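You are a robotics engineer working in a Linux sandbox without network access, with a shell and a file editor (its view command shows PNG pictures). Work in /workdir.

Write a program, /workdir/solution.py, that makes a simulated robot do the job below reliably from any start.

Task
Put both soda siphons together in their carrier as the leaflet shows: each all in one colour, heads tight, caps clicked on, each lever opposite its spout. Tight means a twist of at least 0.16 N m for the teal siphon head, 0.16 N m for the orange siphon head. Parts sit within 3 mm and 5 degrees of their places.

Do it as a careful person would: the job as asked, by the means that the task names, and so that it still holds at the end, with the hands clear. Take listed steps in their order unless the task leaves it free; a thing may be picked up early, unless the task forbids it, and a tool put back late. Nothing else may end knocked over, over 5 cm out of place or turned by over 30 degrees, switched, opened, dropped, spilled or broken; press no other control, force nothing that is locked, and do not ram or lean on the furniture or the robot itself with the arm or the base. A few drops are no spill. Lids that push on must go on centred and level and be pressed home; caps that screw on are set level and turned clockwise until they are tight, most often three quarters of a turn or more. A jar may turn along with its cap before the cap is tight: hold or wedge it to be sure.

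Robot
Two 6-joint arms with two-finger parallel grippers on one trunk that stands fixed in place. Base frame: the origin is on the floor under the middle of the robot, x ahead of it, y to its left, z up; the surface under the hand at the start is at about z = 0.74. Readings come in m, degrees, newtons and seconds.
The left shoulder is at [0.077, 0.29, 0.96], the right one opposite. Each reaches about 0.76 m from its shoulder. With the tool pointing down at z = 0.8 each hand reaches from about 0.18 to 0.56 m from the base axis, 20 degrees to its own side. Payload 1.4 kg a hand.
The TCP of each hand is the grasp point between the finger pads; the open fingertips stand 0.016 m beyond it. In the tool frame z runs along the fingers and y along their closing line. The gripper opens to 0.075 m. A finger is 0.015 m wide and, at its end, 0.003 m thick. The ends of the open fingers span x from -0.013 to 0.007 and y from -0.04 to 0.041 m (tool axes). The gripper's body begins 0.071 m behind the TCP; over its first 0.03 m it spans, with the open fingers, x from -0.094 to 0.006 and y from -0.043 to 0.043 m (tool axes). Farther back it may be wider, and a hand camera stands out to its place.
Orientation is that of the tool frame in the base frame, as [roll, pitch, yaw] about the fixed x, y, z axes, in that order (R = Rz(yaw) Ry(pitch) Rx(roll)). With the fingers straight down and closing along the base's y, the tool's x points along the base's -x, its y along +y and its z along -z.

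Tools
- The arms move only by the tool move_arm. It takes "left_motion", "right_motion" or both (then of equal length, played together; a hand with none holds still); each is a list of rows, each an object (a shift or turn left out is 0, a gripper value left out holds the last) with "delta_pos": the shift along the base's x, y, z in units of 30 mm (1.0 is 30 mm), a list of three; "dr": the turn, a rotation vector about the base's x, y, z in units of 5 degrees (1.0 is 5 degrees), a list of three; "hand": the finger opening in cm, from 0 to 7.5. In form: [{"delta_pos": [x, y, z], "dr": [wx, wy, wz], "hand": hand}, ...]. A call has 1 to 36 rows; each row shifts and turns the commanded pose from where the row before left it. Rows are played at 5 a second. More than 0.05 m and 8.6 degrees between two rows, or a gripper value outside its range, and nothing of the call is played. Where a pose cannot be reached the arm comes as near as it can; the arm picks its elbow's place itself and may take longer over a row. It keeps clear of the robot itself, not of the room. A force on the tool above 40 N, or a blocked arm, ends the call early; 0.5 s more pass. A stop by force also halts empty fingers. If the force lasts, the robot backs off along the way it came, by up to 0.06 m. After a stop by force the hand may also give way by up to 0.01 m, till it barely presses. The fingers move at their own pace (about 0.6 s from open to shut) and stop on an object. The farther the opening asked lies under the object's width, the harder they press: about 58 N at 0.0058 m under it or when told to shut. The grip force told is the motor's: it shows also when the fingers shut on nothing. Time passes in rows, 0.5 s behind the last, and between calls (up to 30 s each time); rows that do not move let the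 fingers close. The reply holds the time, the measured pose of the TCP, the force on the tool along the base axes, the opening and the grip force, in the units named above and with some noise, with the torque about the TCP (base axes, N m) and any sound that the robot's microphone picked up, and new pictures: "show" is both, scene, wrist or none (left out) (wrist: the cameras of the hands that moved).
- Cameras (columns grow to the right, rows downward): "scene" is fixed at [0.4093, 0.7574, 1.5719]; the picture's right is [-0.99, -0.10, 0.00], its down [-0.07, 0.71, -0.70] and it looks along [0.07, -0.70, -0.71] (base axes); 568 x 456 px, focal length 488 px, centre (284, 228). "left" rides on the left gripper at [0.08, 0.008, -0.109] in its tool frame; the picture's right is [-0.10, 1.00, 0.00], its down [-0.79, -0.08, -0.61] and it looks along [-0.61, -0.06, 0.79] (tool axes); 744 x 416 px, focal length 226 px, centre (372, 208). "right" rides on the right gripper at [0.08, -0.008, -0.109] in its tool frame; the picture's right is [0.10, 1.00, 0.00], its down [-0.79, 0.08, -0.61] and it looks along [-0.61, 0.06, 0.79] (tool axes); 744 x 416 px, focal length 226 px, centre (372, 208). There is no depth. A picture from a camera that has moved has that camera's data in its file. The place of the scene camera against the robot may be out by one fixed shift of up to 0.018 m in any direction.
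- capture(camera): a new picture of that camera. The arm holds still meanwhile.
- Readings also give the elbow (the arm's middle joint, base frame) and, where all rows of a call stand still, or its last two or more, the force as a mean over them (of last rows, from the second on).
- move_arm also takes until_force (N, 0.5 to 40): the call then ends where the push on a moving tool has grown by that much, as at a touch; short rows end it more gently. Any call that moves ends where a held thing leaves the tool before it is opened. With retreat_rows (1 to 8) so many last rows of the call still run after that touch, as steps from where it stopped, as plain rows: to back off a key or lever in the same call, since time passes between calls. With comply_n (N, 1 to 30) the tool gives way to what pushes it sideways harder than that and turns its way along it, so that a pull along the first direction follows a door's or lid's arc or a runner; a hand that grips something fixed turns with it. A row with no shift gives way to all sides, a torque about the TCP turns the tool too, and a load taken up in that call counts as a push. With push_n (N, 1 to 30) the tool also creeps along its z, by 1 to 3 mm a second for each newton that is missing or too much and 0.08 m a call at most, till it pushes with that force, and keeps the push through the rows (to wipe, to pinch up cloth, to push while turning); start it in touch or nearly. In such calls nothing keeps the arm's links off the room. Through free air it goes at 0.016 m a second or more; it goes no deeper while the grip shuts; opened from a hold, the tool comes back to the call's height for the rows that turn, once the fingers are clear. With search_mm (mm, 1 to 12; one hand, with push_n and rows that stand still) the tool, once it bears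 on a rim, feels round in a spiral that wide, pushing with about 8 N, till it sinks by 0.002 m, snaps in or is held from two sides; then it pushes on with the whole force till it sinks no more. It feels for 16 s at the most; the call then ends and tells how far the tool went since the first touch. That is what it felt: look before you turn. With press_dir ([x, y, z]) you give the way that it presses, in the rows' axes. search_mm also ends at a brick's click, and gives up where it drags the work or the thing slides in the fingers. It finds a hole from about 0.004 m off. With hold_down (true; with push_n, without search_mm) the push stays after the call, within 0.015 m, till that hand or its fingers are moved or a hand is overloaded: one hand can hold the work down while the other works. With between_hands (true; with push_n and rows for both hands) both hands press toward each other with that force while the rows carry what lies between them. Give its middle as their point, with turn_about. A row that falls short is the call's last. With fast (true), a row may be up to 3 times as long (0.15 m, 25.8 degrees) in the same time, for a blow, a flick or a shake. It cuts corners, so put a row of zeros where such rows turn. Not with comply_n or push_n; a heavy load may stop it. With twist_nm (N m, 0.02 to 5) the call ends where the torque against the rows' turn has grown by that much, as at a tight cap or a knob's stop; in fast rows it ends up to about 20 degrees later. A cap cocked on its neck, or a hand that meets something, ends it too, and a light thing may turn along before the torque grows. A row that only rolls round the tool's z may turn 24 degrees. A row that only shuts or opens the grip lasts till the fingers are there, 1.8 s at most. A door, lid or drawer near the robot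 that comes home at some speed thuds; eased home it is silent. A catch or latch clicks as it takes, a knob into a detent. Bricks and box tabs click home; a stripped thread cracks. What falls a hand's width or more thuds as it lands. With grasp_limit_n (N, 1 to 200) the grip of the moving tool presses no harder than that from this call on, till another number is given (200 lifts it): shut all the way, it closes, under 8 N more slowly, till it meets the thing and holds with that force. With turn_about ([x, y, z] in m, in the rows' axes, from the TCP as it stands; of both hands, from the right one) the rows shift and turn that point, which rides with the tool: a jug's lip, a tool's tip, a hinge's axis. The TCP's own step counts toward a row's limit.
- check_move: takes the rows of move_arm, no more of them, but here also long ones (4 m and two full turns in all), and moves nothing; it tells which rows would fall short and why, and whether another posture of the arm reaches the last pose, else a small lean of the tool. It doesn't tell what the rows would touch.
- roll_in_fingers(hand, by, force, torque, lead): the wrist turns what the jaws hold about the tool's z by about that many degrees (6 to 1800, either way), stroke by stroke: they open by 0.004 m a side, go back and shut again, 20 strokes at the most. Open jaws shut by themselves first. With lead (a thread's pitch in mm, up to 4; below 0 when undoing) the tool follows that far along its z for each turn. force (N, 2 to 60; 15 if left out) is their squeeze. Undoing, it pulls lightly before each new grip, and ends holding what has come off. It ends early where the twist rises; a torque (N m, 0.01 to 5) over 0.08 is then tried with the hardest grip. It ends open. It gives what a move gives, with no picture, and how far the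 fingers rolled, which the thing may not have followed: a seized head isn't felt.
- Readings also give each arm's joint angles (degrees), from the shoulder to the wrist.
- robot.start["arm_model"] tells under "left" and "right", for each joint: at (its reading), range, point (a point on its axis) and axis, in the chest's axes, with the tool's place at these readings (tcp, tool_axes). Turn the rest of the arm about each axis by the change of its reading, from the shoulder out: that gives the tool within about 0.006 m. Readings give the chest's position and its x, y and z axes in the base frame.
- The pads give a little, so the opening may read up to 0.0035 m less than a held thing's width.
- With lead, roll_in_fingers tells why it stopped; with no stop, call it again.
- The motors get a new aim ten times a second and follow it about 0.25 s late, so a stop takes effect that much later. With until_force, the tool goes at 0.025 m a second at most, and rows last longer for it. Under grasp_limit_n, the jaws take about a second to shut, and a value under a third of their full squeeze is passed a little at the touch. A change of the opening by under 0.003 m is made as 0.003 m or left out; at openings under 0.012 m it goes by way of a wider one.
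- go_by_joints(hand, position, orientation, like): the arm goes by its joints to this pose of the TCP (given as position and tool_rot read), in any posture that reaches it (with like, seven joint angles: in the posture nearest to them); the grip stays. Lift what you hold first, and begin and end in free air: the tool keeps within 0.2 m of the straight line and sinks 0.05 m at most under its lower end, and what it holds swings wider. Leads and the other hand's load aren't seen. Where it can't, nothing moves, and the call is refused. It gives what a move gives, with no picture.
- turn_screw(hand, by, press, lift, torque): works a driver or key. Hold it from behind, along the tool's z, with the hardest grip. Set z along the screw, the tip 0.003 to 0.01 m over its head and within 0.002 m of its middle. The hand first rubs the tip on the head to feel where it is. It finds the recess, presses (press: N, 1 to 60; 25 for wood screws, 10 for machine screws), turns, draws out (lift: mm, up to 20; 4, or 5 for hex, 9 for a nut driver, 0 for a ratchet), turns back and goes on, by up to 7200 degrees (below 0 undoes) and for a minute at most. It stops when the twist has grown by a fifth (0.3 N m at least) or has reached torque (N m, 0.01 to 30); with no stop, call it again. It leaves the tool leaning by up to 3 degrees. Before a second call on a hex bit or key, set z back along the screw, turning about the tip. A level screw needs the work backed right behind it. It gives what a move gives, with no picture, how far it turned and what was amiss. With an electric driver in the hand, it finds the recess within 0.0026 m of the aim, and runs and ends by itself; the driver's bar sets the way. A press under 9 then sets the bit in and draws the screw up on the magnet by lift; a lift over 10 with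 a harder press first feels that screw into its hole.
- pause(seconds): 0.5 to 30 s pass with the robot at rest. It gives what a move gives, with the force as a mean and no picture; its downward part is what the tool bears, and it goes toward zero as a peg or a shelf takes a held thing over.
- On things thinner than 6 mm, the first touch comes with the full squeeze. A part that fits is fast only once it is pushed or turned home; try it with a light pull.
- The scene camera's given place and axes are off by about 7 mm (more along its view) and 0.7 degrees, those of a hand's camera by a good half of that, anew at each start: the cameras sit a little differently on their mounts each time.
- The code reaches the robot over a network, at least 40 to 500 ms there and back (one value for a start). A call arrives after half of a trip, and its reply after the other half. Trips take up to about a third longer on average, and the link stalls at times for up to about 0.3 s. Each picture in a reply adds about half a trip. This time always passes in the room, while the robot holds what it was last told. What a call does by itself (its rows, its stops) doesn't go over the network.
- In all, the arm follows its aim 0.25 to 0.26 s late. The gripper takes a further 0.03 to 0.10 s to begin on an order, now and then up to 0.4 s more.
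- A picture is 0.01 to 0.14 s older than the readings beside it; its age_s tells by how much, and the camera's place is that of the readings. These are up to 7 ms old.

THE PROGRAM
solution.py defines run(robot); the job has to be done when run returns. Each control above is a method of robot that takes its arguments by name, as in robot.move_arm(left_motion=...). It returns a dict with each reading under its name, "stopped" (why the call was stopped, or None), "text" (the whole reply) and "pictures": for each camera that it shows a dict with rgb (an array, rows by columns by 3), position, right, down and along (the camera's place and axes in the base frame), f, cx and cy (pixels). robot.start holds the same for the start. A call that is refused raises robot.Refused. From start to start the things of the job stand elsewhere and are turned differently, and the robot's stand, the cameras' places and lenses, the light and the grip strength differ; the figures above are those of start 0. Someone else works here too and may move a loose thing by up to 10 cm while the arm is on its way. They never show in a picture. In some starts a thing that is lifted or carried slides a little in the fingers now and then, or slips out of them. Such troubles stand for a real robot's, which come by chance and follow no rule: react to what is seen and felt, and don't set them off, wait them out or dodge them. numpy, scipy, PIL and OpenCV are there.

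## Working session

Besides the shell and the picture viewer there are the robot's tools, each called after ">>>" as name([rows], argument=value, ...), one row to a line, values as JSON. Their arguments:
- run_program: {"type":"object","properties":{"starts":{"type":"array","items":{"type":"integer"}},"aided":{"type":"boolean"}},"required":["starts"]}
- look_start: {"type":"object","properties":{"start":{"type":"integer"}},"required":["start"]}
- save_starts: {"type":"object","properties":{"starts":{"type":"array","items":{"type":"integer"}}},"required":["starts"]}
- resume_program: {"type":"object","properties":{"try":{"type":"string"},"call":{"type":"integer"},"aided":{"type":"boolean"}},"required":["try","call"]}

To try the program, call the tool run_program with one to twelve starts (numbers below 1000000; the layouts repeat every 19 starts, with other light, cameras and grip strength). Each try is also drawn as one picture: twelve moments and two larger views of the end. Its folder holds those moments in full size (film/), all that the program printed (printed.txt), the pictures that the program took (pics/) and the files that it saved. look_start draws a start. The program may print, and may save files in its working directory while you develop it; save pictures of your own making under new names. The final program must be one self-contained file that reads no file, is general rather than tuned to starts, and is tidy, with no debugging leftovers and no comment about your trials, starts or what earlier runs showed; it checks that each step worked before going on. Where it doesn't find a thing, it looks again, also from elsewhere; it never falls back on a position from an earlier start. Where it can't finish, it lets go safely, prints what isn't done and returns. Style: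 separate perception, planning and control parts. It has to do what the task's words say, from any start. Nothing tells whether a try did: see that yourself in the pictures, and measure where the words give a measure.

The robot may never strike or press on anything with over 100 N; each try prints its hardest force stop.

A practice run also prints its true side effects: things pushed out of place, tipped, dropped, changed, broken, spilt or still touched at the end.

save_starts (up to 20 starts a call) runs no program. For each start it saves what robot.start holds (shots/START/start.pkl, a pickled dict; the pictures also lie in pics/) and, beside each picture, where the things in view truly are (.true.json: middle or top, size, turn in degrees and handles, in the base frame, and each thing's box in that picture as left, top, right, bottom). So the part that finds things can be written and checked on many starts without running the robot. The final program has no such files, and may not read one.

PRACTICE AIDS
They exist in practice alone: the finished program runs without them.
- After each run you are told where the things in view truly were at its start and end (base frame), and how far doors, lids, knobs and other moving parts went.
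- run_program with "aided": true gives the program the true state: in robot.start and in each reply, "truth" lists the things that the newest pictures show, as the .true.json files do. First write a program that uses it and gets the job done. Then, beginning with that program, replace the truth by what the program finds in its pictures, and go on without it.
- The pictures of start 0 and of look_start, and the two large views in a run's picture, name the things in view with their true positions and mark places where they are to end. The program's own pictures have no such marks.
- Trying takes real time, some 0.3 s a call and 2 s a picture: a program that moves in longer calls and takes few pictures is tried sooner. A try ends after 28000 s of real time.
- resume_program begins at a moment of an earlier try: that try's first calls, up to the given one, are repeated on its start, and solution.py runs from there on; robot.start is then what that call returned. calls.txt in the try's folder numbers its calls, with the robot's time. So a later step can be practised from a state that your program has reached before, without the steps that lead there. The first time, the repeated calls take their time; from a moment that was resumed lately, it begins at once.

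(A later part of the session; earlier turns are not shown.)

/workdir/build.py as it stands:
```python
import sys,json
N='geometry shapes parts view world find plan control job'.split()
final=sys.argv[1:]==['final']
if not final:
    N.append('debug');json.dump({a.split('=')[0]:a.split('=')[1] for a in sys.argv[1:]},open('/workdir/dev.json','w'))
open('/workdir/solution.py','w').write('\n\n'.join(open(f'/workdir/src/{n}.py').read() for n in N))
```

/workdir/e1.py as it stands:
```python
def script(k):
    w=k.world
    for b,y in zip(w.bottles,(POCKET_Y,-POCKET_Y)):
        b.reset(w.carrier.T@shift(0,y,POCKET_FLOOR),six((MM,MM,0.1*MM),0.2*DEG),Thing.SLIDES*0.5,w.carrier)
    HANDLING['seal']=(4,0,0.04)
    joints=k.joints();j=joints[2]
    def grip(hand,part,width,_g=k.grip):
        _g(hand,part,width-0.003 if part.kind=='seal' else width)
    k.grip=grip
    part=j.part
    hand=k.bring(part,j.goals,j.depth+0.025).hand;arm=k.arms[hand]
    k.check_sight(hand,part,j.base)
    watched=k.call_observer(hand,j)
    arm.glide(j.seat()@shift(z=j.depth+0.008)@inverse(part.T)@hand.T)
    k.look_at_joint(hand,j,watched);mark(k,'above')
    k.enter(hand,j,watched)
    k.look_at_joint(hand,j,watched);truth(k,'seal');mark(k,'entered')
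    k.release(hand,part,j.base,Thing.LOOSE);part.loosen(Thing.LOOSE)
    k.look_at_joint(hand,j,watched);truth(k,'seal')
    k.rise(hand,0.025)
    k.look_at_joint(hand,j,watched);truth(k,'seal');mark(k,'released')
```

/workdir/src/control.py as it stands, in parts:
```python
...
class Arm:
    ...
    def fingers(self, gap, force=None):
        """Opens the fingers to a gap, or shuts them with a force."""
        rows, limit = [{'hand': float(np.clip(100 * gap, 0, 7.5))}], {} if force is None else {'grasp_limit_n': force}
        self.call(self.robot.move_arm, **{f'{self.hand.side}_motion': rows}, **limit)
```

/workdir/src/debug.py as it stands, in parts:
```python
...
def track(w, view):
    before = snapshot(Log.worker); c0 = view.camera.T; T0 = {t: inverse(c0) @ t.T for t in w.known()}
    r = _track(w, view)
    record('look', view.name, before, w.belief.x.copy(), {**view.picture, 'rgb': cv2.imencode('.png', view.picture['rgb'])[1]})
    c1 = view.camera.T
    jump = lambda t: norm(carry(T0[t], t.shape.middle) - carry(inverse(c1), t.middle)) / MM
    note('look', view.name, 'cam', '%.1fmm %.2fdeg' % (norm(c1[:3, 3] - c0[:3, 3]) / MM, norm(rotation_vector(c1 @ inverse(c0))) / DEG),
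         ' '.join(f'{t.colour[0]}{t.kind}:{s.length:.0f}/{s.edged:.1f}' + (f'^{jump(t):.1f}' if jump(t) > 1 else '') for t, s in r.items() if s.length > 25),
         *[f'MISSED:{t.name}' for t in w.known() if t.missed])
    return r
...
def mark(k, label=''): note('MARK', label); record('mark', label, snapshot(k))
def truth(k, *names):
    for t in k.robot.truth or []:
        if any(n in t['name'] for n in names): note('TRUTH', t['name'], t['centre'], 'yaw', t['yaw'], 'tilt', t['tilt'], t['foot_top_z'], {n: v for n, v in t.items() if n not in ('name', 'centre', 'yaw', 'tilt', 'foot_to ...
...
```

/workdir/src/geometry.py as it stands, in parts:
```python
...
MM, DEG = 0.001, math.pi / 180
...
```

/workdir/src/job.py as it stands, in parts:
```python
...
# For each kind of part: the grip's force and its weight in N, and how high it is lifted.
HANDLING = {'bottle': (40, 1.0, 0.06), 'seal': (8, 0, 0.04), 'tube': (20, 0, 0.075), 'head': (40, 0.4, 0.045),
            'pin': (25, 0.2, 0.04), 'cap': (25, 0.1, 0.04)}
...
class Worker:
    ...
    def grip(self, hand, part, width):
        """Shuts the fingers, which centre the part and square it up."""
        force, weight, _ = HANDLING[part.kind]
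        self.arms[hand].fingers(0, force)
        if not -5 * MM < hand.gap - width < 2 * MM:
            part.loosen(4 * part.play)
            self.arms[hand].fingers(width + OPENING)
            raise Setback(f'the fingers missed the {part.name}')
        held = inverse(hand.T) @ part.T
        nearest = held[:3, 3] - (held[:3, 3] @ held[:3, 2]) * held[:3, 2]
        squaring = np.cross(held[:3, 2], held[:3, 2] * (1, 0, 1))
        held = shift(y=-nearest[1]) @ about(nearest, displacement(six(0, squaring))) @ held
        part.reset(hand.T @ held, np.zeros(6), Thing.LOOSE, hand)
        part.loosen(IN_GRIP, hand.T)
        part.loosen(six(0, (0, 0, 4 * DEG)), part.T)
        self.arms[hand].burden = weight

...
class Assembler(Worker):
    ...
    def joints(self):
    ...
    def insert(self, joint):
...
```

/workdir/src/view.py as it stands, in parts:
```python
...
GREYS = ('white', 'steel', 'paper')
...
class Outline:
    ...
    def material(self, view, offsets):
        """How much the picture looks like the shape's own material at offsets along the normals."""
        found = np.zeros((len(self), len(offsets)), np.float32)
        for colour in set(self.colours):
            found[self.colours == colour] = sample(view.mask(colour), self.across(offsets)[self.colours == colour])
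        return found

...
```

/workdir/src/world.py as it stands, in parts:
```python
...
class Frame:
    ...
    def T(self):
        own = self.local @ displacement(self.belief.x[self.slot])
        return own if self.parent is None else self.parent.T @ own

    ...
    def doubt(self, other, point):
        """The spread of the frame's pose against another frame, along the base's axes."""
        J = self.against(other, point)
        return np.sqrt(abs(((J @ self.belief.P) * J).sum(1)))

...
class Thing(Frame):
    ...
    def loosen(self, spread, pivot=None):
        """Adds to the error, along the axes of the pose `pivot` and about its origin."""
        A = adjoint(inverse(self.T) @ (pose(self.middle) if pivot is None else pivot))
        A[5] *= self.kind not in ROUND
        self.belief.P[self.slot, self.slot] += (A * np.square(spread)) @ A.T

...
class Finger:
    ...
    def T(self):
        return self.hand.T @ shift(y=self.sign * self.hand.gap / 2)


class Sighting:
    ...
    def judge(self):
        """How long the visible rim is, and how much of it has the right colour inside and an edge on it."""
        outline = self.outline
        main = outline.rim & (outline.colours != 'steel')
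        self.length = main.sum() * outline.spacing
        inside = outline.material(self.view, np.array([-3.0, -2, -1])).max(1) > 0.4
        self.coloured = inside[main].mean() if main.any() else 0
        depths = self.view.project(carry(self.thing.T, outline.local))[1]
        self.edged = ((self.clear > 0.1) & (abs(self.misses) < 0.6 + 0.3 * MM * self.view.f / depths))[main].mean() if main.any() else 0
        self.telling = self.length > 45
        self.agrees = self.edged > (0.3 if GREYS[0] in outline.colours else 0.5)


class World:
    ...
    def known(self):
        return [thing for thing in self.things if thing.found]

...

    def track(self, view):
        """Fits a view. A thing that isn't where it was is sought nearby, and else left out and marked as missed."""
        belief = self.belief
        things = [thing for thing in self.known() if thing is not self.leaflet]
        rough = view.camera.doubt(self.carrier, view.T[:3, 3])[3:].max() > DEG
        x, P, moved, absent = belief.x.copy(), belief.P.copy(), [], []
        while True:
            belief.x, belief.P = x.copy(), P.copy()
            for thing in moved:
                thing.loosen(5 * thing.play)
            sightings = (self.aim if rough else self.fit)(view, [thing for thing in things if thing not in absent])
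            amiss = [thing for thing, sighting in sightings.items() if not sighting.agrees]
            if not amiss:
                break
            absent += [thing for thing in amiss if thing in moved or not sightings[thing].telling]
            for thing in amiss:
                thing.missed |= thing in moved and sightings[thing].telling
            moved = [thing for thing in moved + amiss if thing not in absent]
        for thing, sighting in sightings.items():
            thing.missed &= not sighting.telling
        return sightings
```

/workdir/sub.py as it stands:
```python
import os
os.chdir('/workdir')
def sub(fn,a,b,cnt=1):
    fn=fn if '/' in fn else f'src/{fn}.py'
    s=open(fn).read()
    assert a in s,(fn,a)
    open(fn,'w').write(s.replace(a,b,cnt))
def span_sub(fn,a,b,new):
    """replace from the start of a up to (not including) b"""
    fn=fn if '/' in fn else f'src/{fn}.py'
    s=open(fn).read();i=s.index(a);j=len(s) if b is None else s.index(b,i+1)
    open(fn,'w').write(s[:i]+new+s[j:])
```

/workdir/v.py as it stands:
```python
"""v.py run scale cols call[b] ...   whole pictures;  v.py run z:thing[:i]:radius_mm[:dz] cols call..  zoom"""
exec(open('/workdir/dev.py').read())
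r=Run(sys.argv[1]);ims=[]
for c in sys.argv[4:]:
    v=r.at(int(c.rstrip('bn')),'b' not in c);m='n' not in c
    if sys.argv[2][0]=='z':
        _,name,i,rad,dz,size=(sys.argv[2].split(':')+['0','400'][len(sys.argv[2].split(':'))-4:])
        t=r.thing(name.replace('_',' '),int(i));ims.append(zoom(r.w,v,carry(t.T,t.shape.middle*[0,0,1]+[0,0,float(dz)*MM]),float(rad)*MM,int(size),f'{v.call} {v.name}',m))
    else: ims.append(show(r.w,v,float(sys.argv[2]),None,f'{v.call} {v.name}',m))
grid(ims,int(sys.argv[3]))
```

>>> resume_program(try="009_start0", call=117, aided=true)

```text
start 0: the program ran to its end; ended at 213 s after 11 calls; force stops 0; side effects: soda seal0 is still touched; picture: runs/010_start0/film.png
truly, at the start (base frame, m): teal siphon bottle middle [0.461, 0.403, 0.817], turned -59.0 degrees; rubber neck seal middle [0.484, 0.303, 0.747], turned 65.0 degrees; dip tube middle [0.479, -0.183, 0.819], turned -115.0 degrees; brass valve pin middle [0.449, 0.036, 0.756], turned 96.0 degrees; orange siphon bottle middle [0.564, 0.221, 0.817], turned 79.0 degrees; rubber neck seal middle [0.41, 0.047, 0.747], turned 91.0 degrees; dip tube middle [0.452, -0.241, 0.819], turned -115.0 degrees; brass valve pin middle [0.545, -0.345, 0.756], turned 4.0 degrees; teal siphon head middle [0.625, -0.257, 0.756], turned 91.0 degrees; teal lever cap middle [0.635, -0.171, 0.754], turned 176.0 degrees; orange siphon head middle [0.687, -0.354, 0.756], turned 22.0 degrees; orange lever cap middle [0.454, -0.34, 0.754], turned 94.0 degrees; siphon carrier middle [0.55, 0.02, 0.762], turned -90.0 degrees; tube stand middle [0.466, -0.212, 0.769], turned -115.0 degrees
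truly, at the end (base frame, m): teal siphon bottle middle [0.551, 0.082, 0.829], turned -91.0 degrees; rubber neck seal middle [0.553, 0.083, 0.942], turned 52.0 degrees; dip tube middle [0.479, -0.183, 0.819], turned -115.0 degrees; brass valve pin middle [0.449, 0.036, 0.756], turned 96.0 degrees; orange siphon bottle middle [0.551, -0.042, 0.829], turned 48.0 degrees; rubber neck seal middle [0.41, 0.047, 0.747], turned 91.0 degrees; dip tube middle [0.452, -0.241, 0.819], turned -115.0 degrees; brass valve pin middle [0.545, -0.345, 0.756], turned 4.0 degrees; teal siphon head middle [0.625, -0.257, 0.756], turned 91.0 degrees; teal lever cap middle [0.635, -0.171, 0.754], turned 176.0 degrees; orange siphon head middle [0.687, -0.354, 0.756], turned 22.0 degrees; orange lever cap middle [0.454, -0.34, 0.754], turned 94.0 degrees; tube stand middle [0.466, -0.212, 0.769], turned -115.0 degrees; siphon carrier middle [0.55, 0.02, 0.762], turned -90.0 degrees; soda siphon leaflet middle [0.845, -0.022, 0.873], turned -110.0 degrees
^^^
  File "<string>", line 12, in script
  File "solution.py", line 1654, in check_sight
    raise Setback(f"the {thing.name} isn't where it was")
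<run_path>.Setback: the red seal isn't where it was


128 calls, 213 s, real 37 s, cpu 4 s, 187 MB
```

```bash
cd /workdir && cut -c1-220 runs/010_start0/log.txt | head -40; python3 v.py 010_start0 z:seal:1:45:0:500 3 126 126n 128 128n 128b
```

```text
 117  187.3 RESUMED 009_start0 117 snapshot of 117 [array([ 0. ,  0.1, -0. , -0. ,  0. ,  0.1]), array([-0. ,  0. , -0.1, -0. ,  0. ,  0. ])]
 117  187.3 take red seal left lean 30 at [0.48 0.31 0.74] q [  1.  32. 120.  -4.  -2.   1.]
 118  196.2   run left 31 rows miss [ 0.  -0.  -0.   0.1 -0.1  0. ] [-0.4 -0.2  0.0 -0.1  0.1  0.0]
 119  196.2   look left cam 0.6mm 0.15deg wcarrier:545/1.0^1.1 tbottle:322/0.8^1.8 obottle:92/0.8^2.7 rseal:156/1.0
 119  196.2   trim 0 calls [-0.7  0.6 -2.4 -0.0  0.1 -0.0] -> [-0.7  0.6 -2.4 -0.0  0.1 -0.0] True
 120  198.9   run left 5 rows miss [-0.2 -0.1  0.1 -0.   0.   0.1] [-0.5 -1.1  0.2 -0.0  0.0 -0.1]
 121  198.9   look left cam 0.7mm 0.05deg wcarrier:491/1.0 tbottle:266/0.6 obottle:55/1.0 rseal:170/1.0
 122  200.2   pulse [ 0.    0.61  0.   -0.5   0.13 -0.13] -> [ 0.03  0.62  0.   -1.11  0.05 -0.02]
 123  201.2   pulse [ 0.    0.14  0.    0.32  0.   -0.18] -> [ 0.06  0.06  0.    0.42 -0.03 -0.12]
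 123  201.2   trim 2 calls [ 0.5  0.5 -4.2 -0.0  0.0  0.0] -> [ 0.0 -0.2 -0.4 -0.1  0.0  0.0] True
 124  203.4   fingers (0, 4) 22.4
 125  205.6   run left 5 rows miss [-0.1 -0.2  0.1 -0.4  0.   0. ] [ 1.6 -0.6  1.8  0.0 -0.5 -0.1]
 126  205.6   look left cam 0.5mm 0.07deg wcarrier:526/1.0 tbottle:332/0.8 obottle:86/1.0 rseal:126/0.6
 127  213.3 run left 30 rows miss [ 0.1  0.3 -1.2  0.9  0.1  0.2] [ 1.3  1.2  3.7 -0.0 -0.0  0.4]
 128  213.3 look left cam 0.7mm 0.14deg wcarrier:322/0.9^1.4 tbottle:292/0.8^1.4 obottle:287/0.8^1.7 bstand:223/1.0^1.4 wtube:257/0.8^1.3 thead:156/0.7^1.6 ohead:94/0.9^1.8 ocap:33/1.0^1.6 bpin:84/0.8^1.6 MISSED:red seal
 128  213.3 Traceback (most recent call last):
  File "solution.py", line 1947, in run
    if DEV.get('script'): exec(open('/workdir/' + DEV['script']).read(), globals()); script(k or Assembler(robot))
                                                                                     ~~~~~~^^^^^^^^^^^^^^^^^^^^^^^
  File "<string>", line 12, in script
  File "solution.py", line 1654, in check_sight
    raise Setback(f"the {thing.name} isn't where it was")
<run_path>.Setback: the red seal isn't where it was
```

View /workdir/v/a.png

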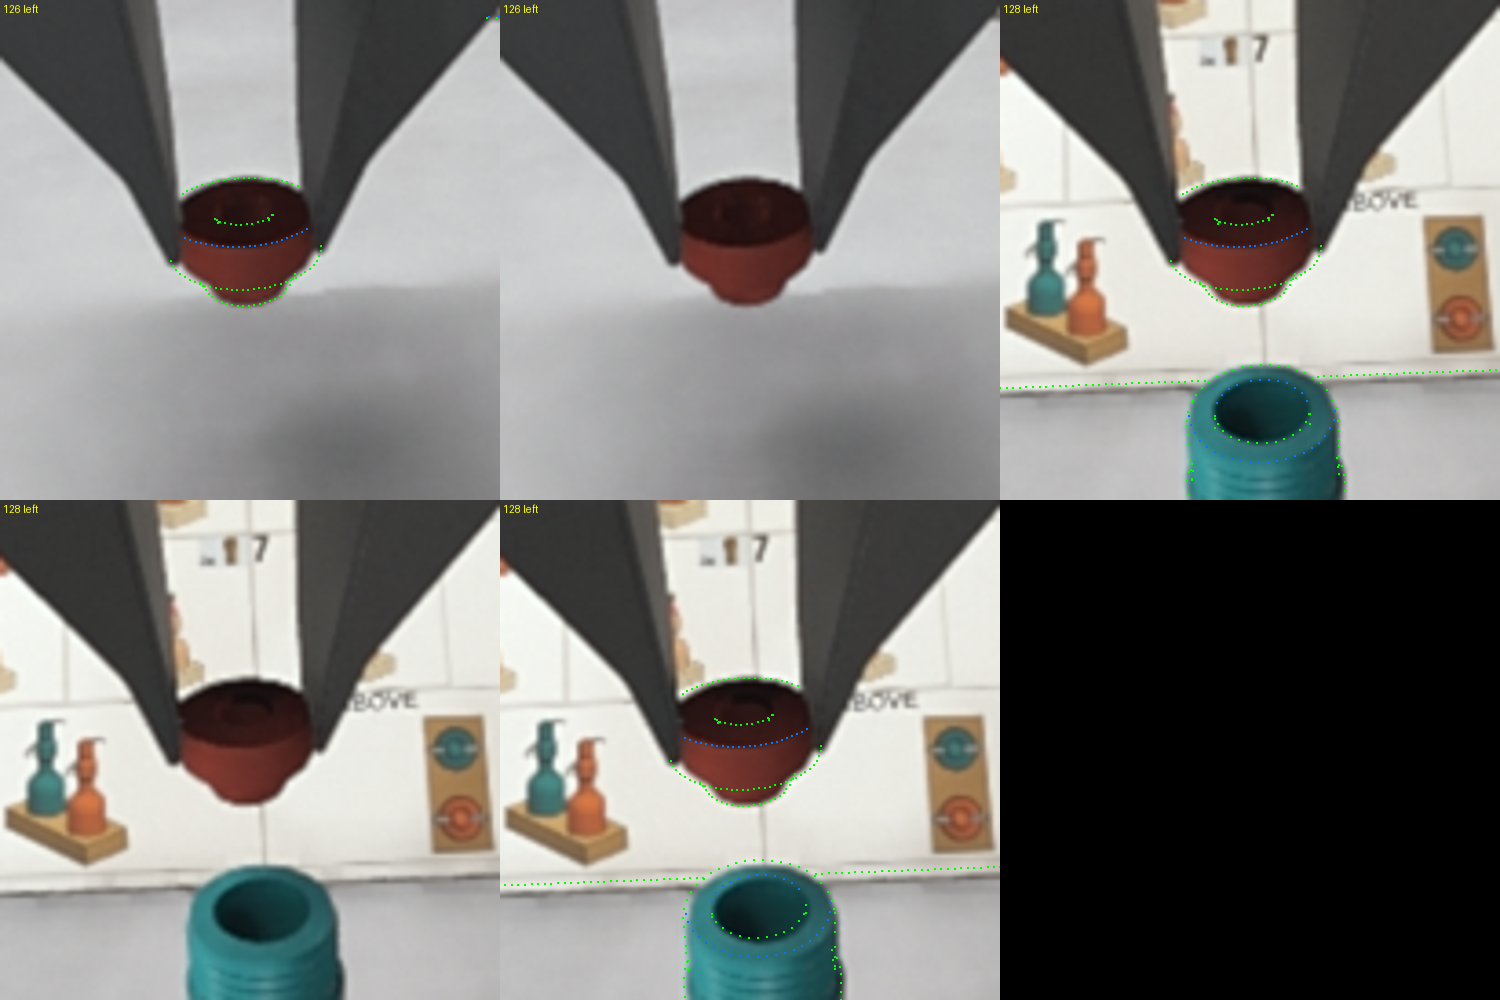

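```bash
cd /workdir && python3 - <<'E'
from sub import *
span_sub('world',"    def track(self, view):",None,'''    def track(self, view):
        """Fits a view. A thing that fits badly may have shifted; one that isn't there is left out and marked as missed."""
        belief = self.belief
        things = [thing for thing in self.known() if thing is not self.leaflet]
        fit = self.aim if view.camera.doubt(self.carrier, view.T[:3, 3])[3:].max() > DEG else self.fit
        x, P = belief.x.copy(), belief.P.copy()

        def attempt(shifted, absent):
            belief.x, belief.P = x.copy(), P.copy()
            for thing in shifted:
                thing.loosen(5 * thing.play)
            return fit(view, [thing for thing in things if thing not in absent])

        first = attempt([], [])
        doubtful = [thing for thing, sighting in first.items() if sighting.telling and sighting.edged < 0.65]
        second = attempt(doubtful, []) if doubtful else {}
        shifted = [thing for thing in doubtful if thing in second and second[thing].edged > max(first[thing].edged + 0.2, 0.55)]
        best = {thing: second[thing] if thing in shifted else first[thing] for thing in first}
        absent = [thing for thing, sighting in best.items() if not sighting.agrees]
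        for thing, sighting in best.items():
            thing.missed = not sighting.agrees if sighting.telling else thing.missed
        return attempt(shifted, absent) if doubtful or absent else first
''')
sub('world',"self.agrees = self.edged > (0.3 if GREYS[0] in outline.colours else 0.5)","self.agrees = self.coloured > 0.55 and self.edged > 0.3")
sub('world',"inside = outline.material(self.view, np.array([-3.0, -2, -1])).max(1) > 0.4","inside = outline.material(self.view, np.array([-6.0, -4, -3, -2, -1])).max(1) > 0.4")
sub('debug',"{s.length:.0f}/{s.edged:.1f}'","{s.length:.0f}/{10 * min(s.coloured, .94):.0f}{10 * min(s.edged, .94):.0f}'")
sub('job',"self.arms[hand].fingers(0, force)","self.arms[hand].fingers(width - 2 * MM if part.kind == 'seal' else 0, force)")
E
sed -i '/HANDLING/d; /def grip/d; /_g(hand/d; /k.grip=grip/d' e1.py; python3 build.py resume=009_start0:117 script=e1.py pulses=1
```

```text
(no output)
```

>>> resume_program(try="009_start0", call=117, aided=true)

```text
start 0: the program ran to its end; ended at 204 s after 8 calls; force stops 0; side effects: none; picture: runs/011_start0/film.png
truly, at the start (base frame, m): teal siphon bottle middle [0.461, 0.403, 0.817], turned -59.0 degrees; rubber neck seal middle [0.484, 0.303, 0.747], turned 65.0 degrees; dip tube middle [0.479, -0.183, 0.819], turned -115.0 degrees; brass valve pin middle [0.449, 0.036, 0.756], turned 96.0 degrees; orange siphon bottle middle [0.564, 0.221, 0.817], turned 79.0 degrees; rubber neck seal middle [0.41, 0.047, 0.747], turned 91.0 degrees; dip tube middle [0.452, -0.241, 0.819], turned -115.0 degrees; brass valve pin middle [0.545, -0.345, 0.756], turned 4.0 degrees; teal siphon head middle [0.625, -0.257, 0.756], turned 91.0 degrees; teal lever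 cap middle [0.635, -0.171, 0.754], turned 176.0 degrees; orange siphon head middle [0.687, -0.354, 0.756], turned 22.0 degrees; orange lever cap middle [0.454, -0.34, 0.754], turned 94.0 degrees; siphon carrier middle [0.55, 0.02, 0.762], turned -90.0 degrees; tube stand middle [0.466, -0.212, 0.769], turned -115.0 degrees
truly, at the end (base frame, m): teal siphon bottle middle [0.551, 0.082, 0.829], turned -91.0 degrees; rubber neck seal middle [0.484, 0.303, 0.747], turned 65.0 degrees; dip tube middle [0.479, -0.183, 0.819], turned -115.0 degrees; brass valve pin middle [0.449, 0.036, 0.756], turned 96.0 degrees; orange siphon bottle middle [0.551, -0.042, 0.829], turned 48.0 degrees; rubber neck seal middle [0.41, 0.047, 0.747], turned 91.0 degrees; dip tube middle [0.452, -0.241, 0.819], turned -115.0 degrees; brass valve pin middle [0.545, -0.345, 0.756], turned 4.0 degrees; teal siphon head middle [0.625, -0.257, 0.756], turned 91.0 degrees; teal lever cap middle [0.635, -0.171, 0.754], turned 176.0 degrees; orange siphon head middle [0.687, -0.354, 0.756], turned 22.0 degrees; orange lever cap middle [0.454, -0.34, 0.754], turned 94.0 degrees; tube stand middle [0.466, -0.212, 0.769], turned -115.0 degrees; siphon carrier middle [0.55, 0.02, 0.762], turned -90.0 degrees; soda siphon leaflet middle [0.845, -0.022, 0.873], turned -110.0 degrees
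d, part)
    ~~~~~~~~~~~~~~~~^^^^^^^^^^^^
  File "solution.py", line 1655, in check_sight
    raise Setback(f"the {thing.name} isn't where it was")
<run_path>.Setback: the red seal isn't where it was


125 calls, 204 s, real 19 s, cpu 3 s, 169 MB
```

```bash
cd /workdir && cut -c1-200 runs/011_start0/log.txt | tail -n +9
```

```text
 122  200.1   trim 1 calls [ 0.1  0.9 -5.2 -0.1  0.1 -0.0] -> [ 0.1  0.7  0.0 -0.3 -0.0  0.1] True
 123  201.9   fingers (np.float64(0.025), 8) 26.4
 124  204.2   run left 5 rows miss [ 0.  -0.3 -0.1 -0.3 -0.1 -0. ] [ 2.4 -0.0  2.9 -0.1 -0.7 -0.0]
 125  204.2   look left cam 0.4mm 0.08deg wcarrier:534/99 tbottle:324/98 obottle:83/99 MISSED:red seal
 125  204.2   SETBACK the red seal isn't where it was
 125  204.2 Traceback (most recent call last):
  File "solution.py", line 1948, in run
    if DEV.get('script'): exec(open('/workdir/' + DEV['script']).read(), globals()); script(k or Assembler(robot))
                                                                                     ~~~~~~^^^^^^^^^^^^^^^^^^^^^^^
  File "<string>", line 7, in script
  File "solution.py", line 1715, in bring
    self.take(part, leg)
    ~~~~~~~~~^^^^^^^^^^^
  File "solution.py", line 1871, in g
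    try: r = f(*a, **k)
             ~^^^^^^^^^
  File "solution.py", line 1671, in take
    self.check_sight(hand, part)
    ~~~~~~~~~~~~~~~~^^^^^^^^^^^^
  File "solution.py", line 1655, in check_sight
    raise Setback(f"the {thing.name} isn't where it was")
<run_path>.Setback: the red seal isn't where it was
```

```bash
cd /workdir && cat > g.py <<'E'
"""g.py run first last key...  readings of calls"""
import sys,pickle,glob
run=sorted(glob.glob(f'/workdir/runs/{sys.argv[1]}*'))[0];f=open(run+'/log.pkl','rb')
while True:
    try: r=pickle.load(f)
    except Exception: break
    if r[1]=='call' and int(sys.argv[2])<=r[0]<=int(sys.argv[3]):
        print(r[0],r[2],r[4]['clock'],*[f'{k}={r[4].get(k)}' for k in sys.argv[4:]])
E
python3 g.py 011_start0 122 125 left_finger_gap left_finger_force left_position; python3 g.py 010_start0 122 128 left_finger_gap left_finger_force left_position;  python3 v.py 011_start0 z:seal:1:65:0:500 3 121 125 125n
```

```text
122 move_arm 200.1 left_finger_gap=0.0424 left_finger_force=0.1 left_position=[0.4799, 0.3028, 0.7661]
123 move_arm 201.9 left_finger_gap=0.0264 left_finger_force=0.0 left_position=[0.48, 0.3028, 0.7662]
124 move_arm 204.2 left_finger_gap=0.0264 left_finger_force=0.0 left_position=[0.4825, 0.3029, 0.8089]
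122 move_arm 200.2 left_finger_gap=0.0424 left_finger_force=0.1 left_position=[0.4817, 0.3031, 0.7677]
123 move_arm 201.2 left_finger_gap=0.0424 left_finger_force=0.1 left_position=[0.4798, 0.3035, 0.7666]
124 move_arm 203.4 left_finger_gap=0.0224 left_finger_force=3.6 left_position=[0.48, 0.3034, 0.7667]
125 move_arm 205.6 left_finger_gap=0.0224 left_finger_force=3.4 left_position=[0.4816, 0.303, 0.8083]Traceback (most recent call last):
  File "/workdir/g.py", line 8, in <module>
    print(r[0],r[2],r[4]['clock'],*[f'{k}={r[4].get(k)}' for k in sys.argv[4:]])
                    ~~~~^^^^^^^^^
KeyError: 'clock'
Traceback (most recent call last):
  File "/workdir/g.py", line 8, in <module>
    print(r[0],r[2],r[4]['clock'],*[f'{k}={r[4].get(k)}' for k in sys.argv[4:]])
                    ~~~~^^^^^^^^^
KeyError: 'clock'
```

View /workdir/v/a.png

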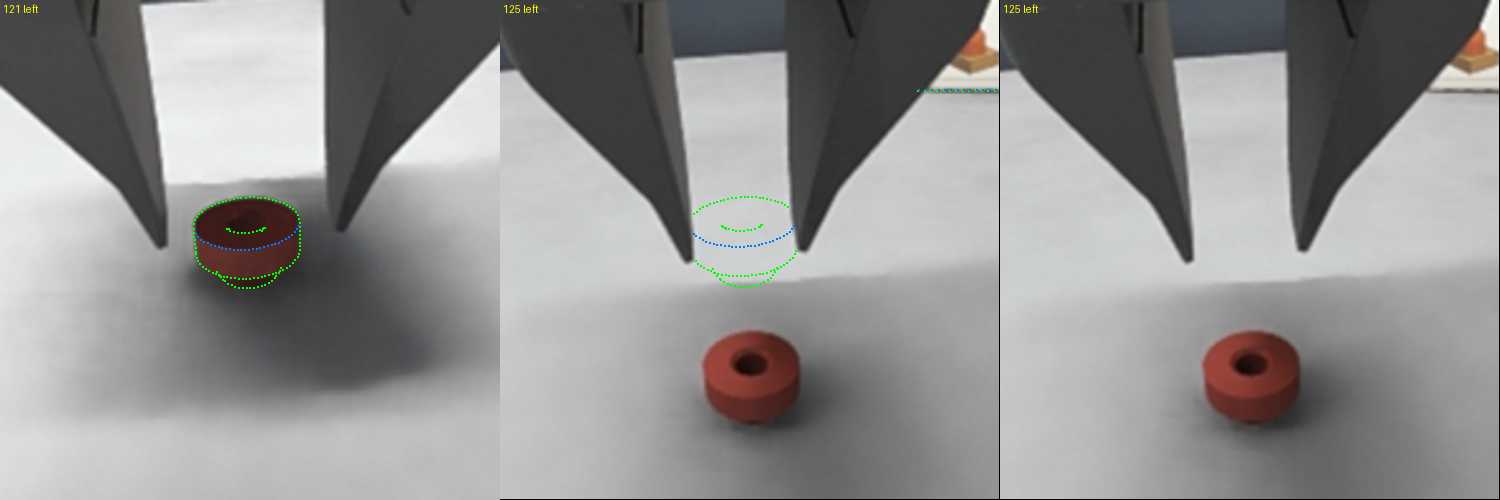

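```bash
cd /workdir && sed -i "s/r\[4\]\['clock'\]/r[4].get('clock')/" g.py && python3 - <<'E'
from sub import *
sub('job',"self.arms[hand].fingers(width - 2 * MM if part.kind == 'seal' else 0, force)","self.arms[hand].fingers(0, force)")
sub('job',"'seal': (8, 0, 0.04)","'seal': (1.5, 0, 0.04)")
E
python3 build.py resume=009_start0:117 script=e1.py pulses=1
```

```text
(no output)
```

>>> resume_program(try="009_start0", call=117, aided=true)

```text
start 0: the program ran to its end; ended at 237 s after 31 calls; force stops 0; side effects: none; picture: runs/012_start0/film.png
truly, at the start (base frame, m): teal siphon bottle middle [0.461, 0.403, 0.817], turned -59.0 degrees; rubber neck seal middle [0.484, 0.303, 0.747], turned 65.0 degrees; dip tube middle [0.479, -0.183, 0.819], turned -115.0 degrees; brass valve pin middle [0.449, 0.036, 0.756], turned 96.0 degrees; orange siphon bottle middle [0.564, 0.221, 0.817], turned 79.0 degrees; rubber neck seal middle [0.41, 0.047, 0.747], turned 91.0 degrees; dip tube middle [0.452, -0.241, 0.819], turned -115.0 degrees; brass valve pin middle [0.545, -0.345, 0.756], turned 4.0 degrees; teal siphon head middle [0.625, -0.257, 0.756], turned 91.0 degrees; teal lever cap middle [0.635, -0.171, 0.754], turned 176.0 degrees; orange siphon head middle [0.687, -0.354, 0.756], turned 22.0 degrees; orange lever cap middle [0.454, -0.34, 0.754], turned 94.0 degrees; siphon carrier middle [0.55, 0.02, 0.762], turned -90.0 degrees; tube stand middle [0.466, -0.212, 0.769], turned -115.0 degrees
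truly, at the end (base frame, m): teal siphon bottle middle [0.551, 0.082, 0.829], turned -91.0 degrees; rubber neck seal middle [0.552, 0.082, 0.908], turned 52.0 degrees; dip tube middle [0.479, -0.183, 0.819], turned -115.0 degrees; brass valve pin middle [0.449, 0.036, 0.756], turned 96.0 degrees; orange siphon bottle middle [0.551, -0.042, 0.829], turned 48.0 degrees; rubber neck seal middle [0.41, 0.047, 0.747], turned 91.0 degrees; dip tube middle [0.452, -0.241, 0.819], turned -115.0 degrees; brass valve pin middle [0.545, -0.345, 0.756], turned 4.0 degrees; teal siphon head middle [0.625, -0.257, 0.756], turned 91.0 degrees; orange siphon head middle [0.687, -0.354, 0.756], turned 22.0 degrees; orange lever cap middle [0.454, -0.34, 0.754], turned 94.0 degrees; siphon carrier middle [0.55, 0.02, 0.762], turned -90.0 degrees; tube stand middle [0.466, -0.212, 0.769], turned -115.0 degrees; soda siphon leaflet middle [0.845, -0.022, 0.873], turned -110.0 degrees

148 calls, 236 s, real 85 s, cpu 7 s, 339 MB
```

```bash
cd /workdir && cut -c1-200 runs/012_start0/log.txt | tail -n +9; python3 g.py 012_start0 122 128 left_finger_gap left_finger_force
```

```text
 123  201.1   pulse [0.   0.12 0.   0.18 0.11 0.  ] -> [ 0.02  0.03 -0.    0.33  0.04 -0.  ]
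 123  201.1   trim 2 calls [ 1.0  1.1 -4.4 -0.1  0.1 -0.1] -> [ 0.3  0.2 -0.5 -0.3  0.2 -0.0] True
 124  203.1   fingers (0, 1.5) 23.6
 125  205.3   run left 5 rows miss [-0.1 -0.2 -0.2 -0.   0.  -0.1] [ 2.0 -0.4  2.6  0.0 -0.5 -0.1]
 126  205.3   look left cam 0.5mm 0.10deg wcarrier:542/99 tbottle:323/98 obottle:96/99 rseal:125/96
 127  213.3 run left 30 rows miss [ 0.2  0.1 -0.8  0.5  0.2  0.1] [ 1.5  1.3  2.7 -0.0 -0.2  0.3]
 128  213.3 look left cam 1.1mm 0.18deg wcarrier:334/99^2.0 tbottle:312/98^1.8 obottle:289/99^2.0 bstand:219/99^2.2 wtube:251/98^2.0 thead:157/96^2.5 ohead:94/99^2.8 ocap:28/99^2.4 rseal:129/96 bpin:8
 128  213.3 watch right
 129  221.9   run right 33 rows miss [-0.2 -0.4  0.8 -0.5  0.3  0.1] [-0.8 -1.9 -0.1  0.2 -0.2  0.0]
 129  221.9 watching True from [ -71.06 -219.3    60.3 ]
 130  223.7 run left 3 rows miss [ 0.3  0.5 -0.4  0.1 -0.1 -0.3] [ 2.1  2.3 -2.0  0.2  0.1  0.1]
 131  223.7 look left cam 0.8mm 0.11deg wcarrier:422/99 tbottle:269/97 obottle:312/98 bstand:241/99^1.0 wtube:240/99^1.0 thead:158/97^1.0 ohead:99/98^1.1 rseal:132/96 bpin:87/98^1.2
 132  223.7 look right cam 2.2mm 0.17deg wcarrier:26/99^1.9 tbottle:240/97^2.0 obottle:169/99^2.4 rseal:76/98^3.3
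 132  223.7 OFFSET [-0.0  1.9 12.8  0.2  0.7 -0.0] +- [0.2 0.2 0.2 0.3 0.3 0.1]
 132  223.7 MARK above
 132  223.7 enter 
 133  225.7   pulse [ 0.    0.24  0.   -0.16 -0.31  0.89] -> [-0.    0.02  0.05 -0.48 -0.28  1.11]
 134  226.8   pulse [ 0.    0.1   0.25  0.    0.   -0.09] -> [-0.06  0.11  0.33 -0.06  0.   -0.08]
 135  227.8   pulse [ 0.    0.    0.    0.    0.   -0.53] -> [ 0.01  0.02 -0.07  0.04 -0.01 -0.51]
 135  227.8   trim 3 calls [-0.1 -2.1  2.2  0.3 -0.6 -0.0] -> [-0.0 -0.0 -0.2 -0.2 -0.8  0.2] True
 136  227.8   look left cam 0.4mm 0.08deg wcarrier:415/99 tbottle:283/97 obottle:259/98 bstand:242/99 wtube:239/99 thead:158/97 ohead:99/98 rseal:133/96 bpin:88/98
 137  227.8   look right cam 0.2mm 0.05deg wcarrier:26/99 tbottle:234/97 obottle:169/99 rseal:74/98
 137  227.8   OFFSET [ 0.5  0.2 10.4 -0.3  0.9  0.0] +- [0.2 0.2 0.2 0.3 0.3 0.1]
 138  229.6   pulse [0.   0.33 0.   0.   0.   0.  ] -> [-0.06  0.32  0.01 -0.01  0.01  0.  ]
 139  230.6   pulse [0.   0.33 0.   0.   0.   0.  ] -> [-0.09  0.41 -0.1  -0.03  0.02  0.01]
 140  231.6   pulse [0.   0.28 0.   0.   0.   0.  ] -> [ 0.03  0.31 -0.11  0.02 -0.03  0.  ]
 140  231.6 entered True [ 0.3 -0.8  2.3 -0.2  1.8  0.0]
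 141  231.6 look left cam 0.7mm 0.11deg wcarrier:470/99^1.2 tbottle:223/96^1.1 obottle:293/99^1.2 bstand:268/98^1.3 wtube:231/99^1.3 thead:167/97^1.5 ohead:100/98^1.7 rseal:102/97 bpin:92/98^1.6
 142  231.6 look right cam 0.1mm 0.03deg wcarrier:26/99 tbottle:207/97 obottle:169/99 rseal:50/88
 142  231.6 OFFSET [ 0.7  0.1  2.4 -0.2  1.6  0.0] +- [0.2 0.2 0.2 0.3 0.3 0.1]
 142  231.6 TRUTH rubber neck seal [0.552, 0.082, 0.91] yaw 52.0 tilt 1 [0.903, 0.918] {}
 142  231.6 TRUTH rubber neck seal [0.41, 0.047, 0.747] yaw 91.0 tilt 0 [0.74, 0.755] {}
 142  231.6 MARK entered
 143  233.5 fingers (0.039599999999999996,) 39.6
 144  233.5 look left cam 0.0mm 0.02deg wcarrier:465/99 tbottle:229/85 obottle:293/99 bstand:268/99 wtube:231/99 thead:167/97 ohead:100/98 rseal:93/99^2.6 bpin:92/98
 145  233.5 look right cam 0.1mm 0.03deg wcarrier:26/99 tbottle:202/97 obottle:169/99
 145  233.5 OFFSET [ 0.6  0.0 -0.3  0.3  0.8 -0.0] +- [0.2 0.2 0.2 0.5 0.4 0.1]
 145  233.5 TRUTH rubber neck seal [0.552, 0.082, 0.908] yaw 52.0 tilt 0 [0.9, 0.915] {}
 145  233.5 TRUTH rubber neck seal [0.41, 0.047, 0.747] yaw 91.0 tilt 0 [0.74, 0.755] {}
 146  236.5 run left 4 rows miss [ 0.1  0.1 -0.3  0.   0.   0. ] [ 1.1  0.2  0.7 -0.0 -0.2  0.1]
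 147  236.5 look left cam 0.1mm 0.08deg wcarrier:353/99 tbottle:220/85 obottle:293/99 bstand:230/99 wtube:247/99 thead:157/97 ohead:95/99 ocap:30/87 rseal:94/99 bpin:87/97
 148  236.5 look right cam 0.3mm 0.03deg wcarrier:26/99 tbottle:206/97 obottle:150/99 rseal:64/99
 148  236.5 OFFSET [ 0.5  0.0 -0.2  0.1  0.9 -0.0] +- [0.2 0.1 0.1 0.3 0.3 0.1]
 148  236.5 TRUTH rubber neck seal [0.552, 0.082, 0.908] yaw 52.0 tilt 0 [0.9, 0.915] {}
 148  236.5 TRUTH rubber neck seal [0.41, 0.047, 0.747] yaw 91.0 tilt 0 [0.74, 0.755] {}
 148  236.5 MARK released
122 move_arm 200.1 left_finger_gap=0.0424 left_finger_force=0.1
123 move_arm 201.1 left_finger_gap=0.0424 left_finger_force=0.0
124 move_arm 203.1 left_finger_gap=0.0236 left_finger_force=2.1
125 move_arm 205.3 left_finger_gap=0.0236 left_finger_force=1.9
126 capture None left_finger_gap=None left_finger_force=None
127 move_arm 213.3 left_finger_gap=0.0236 left_finger_force=1.0
128 capture None left_finger_gap=None left_finger_force=None
```

```bash
cd /workdir && python3 v.py 012_start0 z:seal:1:40:0:400 4 136 137 141 142 144 145 147 148; cat > e2.py <<'E'
def script(k):
    w=k.world
    js=k.joints();j=js[4]
    k.insert(j);truth(k,'tube');mark(k,'tube')
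E
python3 build.py resume=012_start0:148 script=e2.py pulses=1
```

```text
(no output)
```

View /workdir/v/a.png

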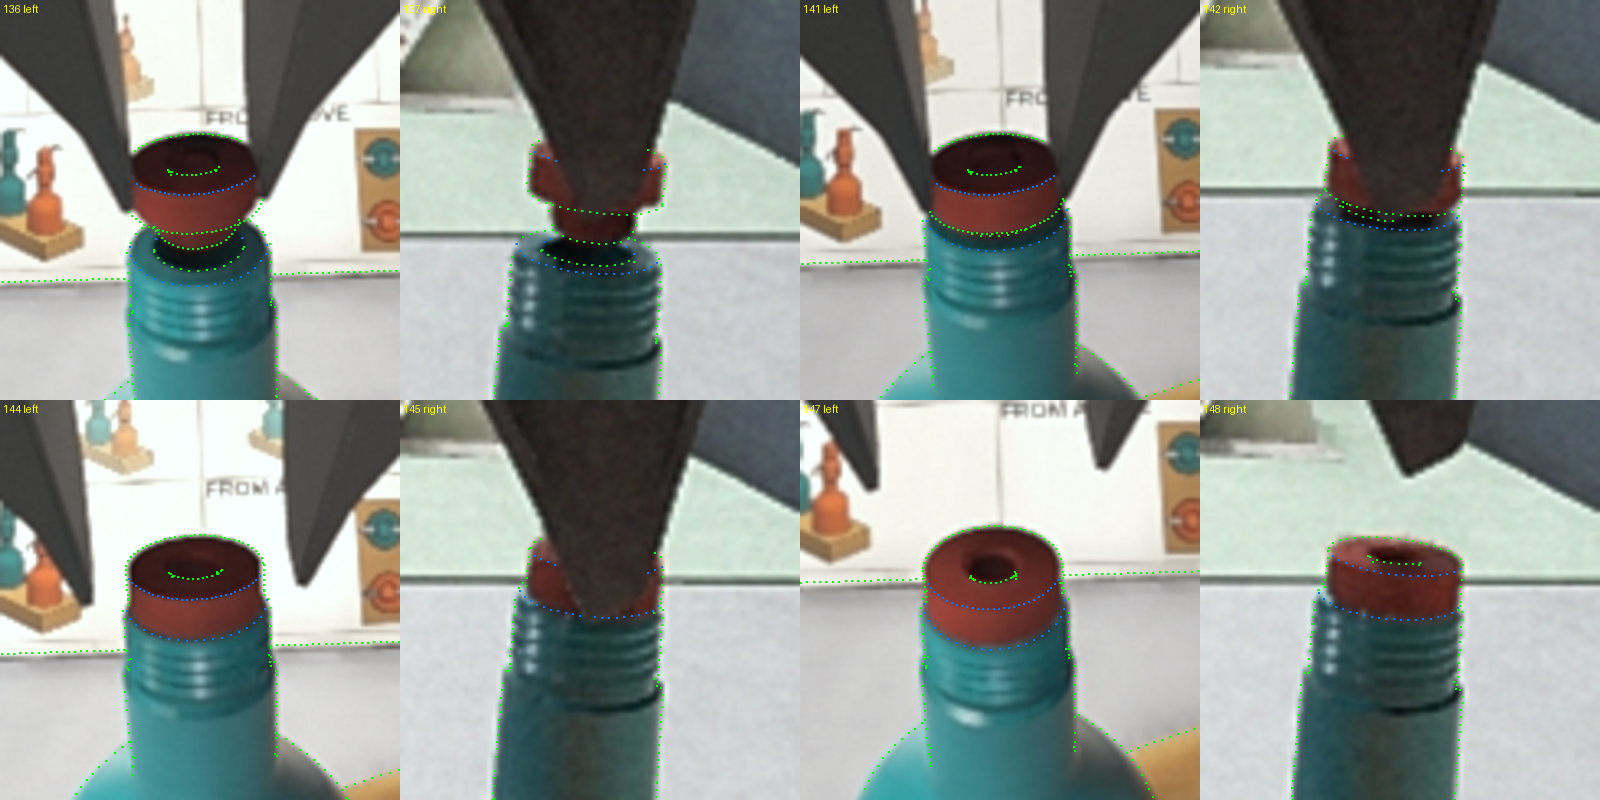

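>>> resume_program(try="012_start0", call=148, aided=true)

```text
start 0: the program ran to its end; ended at 304 s after 39 calls; force stops 0; side effects: none; picture: runs/013_start0/film.png
truly, at the start (base frame, m): teal siphon bottle middle [0.461, 0.403, 0.817], turned -59.0 degrees; rubber neck seal middle [0.484, 0.303, 0.747], turned 65.0 degrees; dip tube middle [0.479, -0.183, 0.819], turned -115.0 degrees; brass valve pin middle [0.449, 0.036, 0.756], turned 96.0 degrees; orange siphon bottle middle [0.564, 0.221, 0.817], turned 79.0 degrees; rubber neck seal middle [0.41, 0.047, 0.747], turned 91.0 degrees; dip tube middle [0.452, -0.241, 0.819], turned -115.0 degrees; brass valve pin middle [0.545, -0.345, 0.756], turned 4.0 degrees; teal siphon head middle [0.625, -0.257, 0.756], turned 91.0 degrees; teal lever cap middle [0.635, -0.171, 0.754], turned 176.0 degrees; orange siphon head middle [0.687, -0.354, 0.756], turned 22.0 degrees; orange lever cap middle [0.454, -0.34, 0.754], turned 94.0 degrees; siphon carrier middle [0.55, 0.02, 0.762], turned -90.0 degrees; tube stand middle [0.466, -0.212, 0.769], turned -115.0 degrees
truly, at the end (base frame, m): teal siphon bottle middle [0.552, 0.082, 0.829], turned -91.0 degrees; rubber neck seal middle [0.552, 0.082, 0.908], turned 52.0 degrees; dip tube middle [0.552, 0.082, 0.856], turned -91.0 degrees; brass valve pin middle [0.449, 0.036, 0.756], turned 96.0 degrees; orange siphon bottle middle [0.551, -0.042, 0.829], turned 48.0 degrees; rubber neck seal middle [0.41, 0.047, 0.747], turned 91.0 degrees; teal siphon head middle [0.625, -0.257, 0.756], turned 91.0 degrees; orange siphon head middle [0.687, -0.354, 0.756], turned 22.0 degrees; siphon carrier middle [0.55, 0.02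, 0.762], turned -90.0 degrees; soda siphon leaflet middle [0.845, -0.022, 0.873], turned -110.0 degrees
148 white tube; 
187 calls, 304 s, real 97 s, cpu 6 s, 297 MB
```

```bash
cd /workdir && cut -c1-200 runs/013_start0/log.txt
```

```text
 148  237.3 RESUMED 012_start0 148 snapshot of 148 [array([-0. , -0.1,  0.2, -0.2,  0. , -0. ]), array([ 0.,  0., -0., -0., -0., -0.])]
 148  237.3 insert STEP white tube
 148  237.3   take white tube right lean 75 at [ 0.48 -0.18  0.75] q [ 21.  17. 148. -57. -14.  -6.]
 149  244.8     run right 25 rows miss [ 0.   0.2 -0.1  0.3 -0.   0.2] [-0.0  0.0 -1.4 -0.3  0.3  0.1]
 150  244.8     look right cam 1.5mm 0.48deg tbottle:200/97^4.3 obottle:278/96^3.7 wtube:147/95^2.8 wtube:72/95^2.6
 150  244.8     trim 0 calls [-0.1 -1.8 -0.3  0.8 -0.6 -0.3] -> [-0.1 -1.8 -0.3  0.8 -0.6 -0.3] True
 151  248.0     run right 7 rows miss [ 0.2  0.5  0.3 -0.1 -0.   0.1] [-2.2  0.3 -4.8 -0.3  0.6  0.2]
 152  248.0     look right cam 1.6mm 0.27deg wcarrier:349/99 tbottle:330/86 obottle:248/86^1.2 bstand:146/99^1.9 wtube:414/99^1.8 wtube:467/99^2.1 thead:115/97^2.1 ohead:137/98^2.5 rseal:46/99
 153  249.8     pulse [-0.2   0.   -0.36  0.    0.    0.13] -> [-0.31  0.03 -0.87  0.02 -0.09  0.2 ]
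 154  250.8     pulse [ 0.    0.    0.17  0.45  0.25 -0.11] -> [-0.1   0.    0.4   0.3   0.28 -0.12]
 154  250.8     trim 2 calls [ 3.3 -0.7  1.6 -0.0 -0.5  0.0] -> [ 0.3  0.9 -0.2 -0.1 -0.3  0.2] True
 155  252.8     fingers (0, 20) 17.2
 156  255.6     run right 8 rows miss [ 0.   0.5 -0.2  0.1 -0.1 -0. ] [ 0.9  0.1 -1.9 -0.1  0.3 -0.1]
 157  255.6     look right cam 1.1mm 0.11deg tbottle:167/96^1.0 obottle:263/96^1.2 wtube:386/99^1.9 wtube:88/99^2.2
 157  255.6   park left
 158  263.9     run left 33 rows miss [-0.4 -0.8  0.6 -0.4  0.2  0.2] [-0.7 -1.9  0.9  0.3 -0.5 -0.1]
 159  271.0   run right 29 rows miss [-0.1 -0.5  0.7 -0.3  0.3  0.1] [-1.3 -1.4 -0.4 -0.0  0.0  0.2]
 160  271.0   look right cam 0.0mm 0.00deg wtube:385/99
 160  271.0   watch left
 161  277.1     run left 23 rows miss [0.1 0.1 0.3 0.1 0.1 0.4] [-1.0  1.4 -3.3 -0.2  0.6  0.4]
 161  277.1   watching True from [-124.79  137.09   46.03]
 162  278.9   run right 3 rows miss [-0.1 -0.1 -0.1  0.6  0.1 -0. ] [-0.1 -1.3 -0.2 -0.2  0.3  0.0]
 163  278.9   look right cam 0.0mm 0.00deg wtube:384/99
 164  278.9   look left cam 1.3mm 0.19deg tbottle:224/97^1.9 obottle:294/98^1.9 wtube:291/99 thead:65/87^2.6 rseal:91/99^1.9
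 164  278.9   OFFSET [ -0.2  -0.5 137.7  -0.4  -0.2  -0.0] +- [0.6 0.6 0.3 0.2 0.2 0.2]
 164  278.9   enter 
 165  280.4     pulse [ 0.    0.36  0.    0.    0.   -0.17] -> [ 0.05  0.66 -0.03 -0.03  0.04 -0.02]
 166  281.4     pulse [ 0.   -0.21  0.    0.    0.    0.  ] -> [-0.04  0.   -0.03 -0.   -0.03  0.02]
 167  282.4     pulse [ 0.   -0.19  0.    0.    0.   -0.07] -> [-0.03 -0.02 -0.01  0.01 -0.03 -0.04]
 168  283.4     pulse [ 0.   -0.17  0.    0.    0.   -0.14] -> [-0.05  0.02 -0.06  0.05  0.03 -0.07]
 169  284.4     pulse [ 0.   -0.16  0.    0.    0.   -0.15] -> [-0.07  0.02 -0.29 -0.01  0.07 -0.02]
 170  285.4     pulse [ 0.   -0.1   0.    0.32  0.   -0.21] -> [-0.01 -0.03  0.01  0.21  0.01 -0.18]
 171  286.4     pulse [ 0.   -0.09  0.    0.18  0.   -0.08] -> [-0.02 -0.15 -0.01  0.31  0.03 -0.02]
 172  287.4     pulse [ 0.    0.    0.   -0.07  0.   -0.09] -> [ 0.04 -0.01  0.01  0.   -0.07 -0.08]
 172  287.4     trim 8 calls [ 0.1  0.6  4.2  0.2  0.4 -0.0] -> [-0.3  0.2 -0.1  0.1 -0.3 -0.1] True
 173  287.4     look right cam 0.1mm 0.01deg wtube:381/99
 174  287.4     look left cam 0.3mm 0.04deg tbottle:224/97 obottle:294/97 wtube:304/99 thead:31/99 rseal:75/99
 174  287.4     OFFSET [ -0.1  -0.0 133.4   0.2  -0.1   0.0] +- [0.5 0.6 0.3 0.2 0.2 0.1]
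 175  289.3     pulse [0.   0.28 0.   0.   0.   0.  ] -> [-0.02  0.39  0.01  0.01  0.01  0.01]
 176  290.3     pulse [0.   0.28 0.   0.   0.   0.  ] -> [-0.01  0.02  0.    0.    0.04  0.02]
 177  291.4     pulse [0.   0.28 0.   0.   0.   0.  ] -> [ 0.05  0.18 -0.06  0.   -0.11  0.04]
 178  292.4     pulse [0.   0.28 0.   0.   0.   0.  ] -> [-0.05  0.4   0.04 -0.09  0.01  0.03]
 178  292.4   entered True [ -1.0   0.0 123.4   0.8   0.6  -0.0]
 179  292.4   look right cam 0.1mm 0.01deg wtube:381/99
 180  292.4   look left cam 0.1mm 0.02deg tbottle:220/97 obottle:294/97 wtube:295/99 thead:58/98 rseal:75/99
 180  292.4   OFFSET [ -0.8  -0.5 123.5   0.6   0.5  -0.0] +- [0.5 0.6 0.5 0.2 0.2 0.1]
 181  299.4   run right 26 rows miss [-0.2 -0.1 -0.3  0.1  0.2 -0. ] [ 1.8 -0.5  2.9  0.2 -0.2 -0.0]
 182  299.4   look right cam 1.0mm 0.09deg tbottle:381/73^1.3 obottle:295/97^1.3 rseal:72/99^1.2
 183  299.4   look left cam 0.1mm 0.04deg tbottle:223/96 obottle:179/87 thead:61/88 rseal:31/99
 183  299.4   OFFSET [ 0.7 -1.8  2.6 -0.1 -0.3 -0.0] +- [1.4 0.9 0.3 0.4 0.6 0.1]
 184  301.4   fingers (0.032799999999999996,) 32.8
 185  303.6   run right 5 rows miss [ 0.1  0.5 -0.  -0.2  0.  -0. ] [-0.2  1.0 -4.1 -0.2  0.2  0.1]
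 186  303.6   look right cam 1.0mm 0.07deg tbottle:151/84^1.0 obottle:60/84 wtube:84/99^2.5 rseal:36/99
 187  303.6   look left cam 0.1mm 0.02deg tbottle:216/97 obottle:285/98 wtube:64/97^1.4 thead:61/88 rseal:40/99
 187  303.6   OFFSET [-2.2 -0.0 -0.2  0.1  1.1 -0.0] +- [1.5 1.3 0.2 0.5 0.7 0.1]
 187  303.6 TRUTH dip tube [0.552, 0.082, 0.856] yaw -91.0 tilt 0 [0.785, 0.927] {}
 187  303.6 TRUTH dip tube [0.452, -0.24, 0.819] yaw -115.0 tilt 0 [0.748, 0.89] {}
 187  303.6 TRUTH tube stand [0.466, -0.211, 0.769] yaw -115.0 tilt 0 [0.74, 0.798] {}
 187  303.6 MARK tube
```

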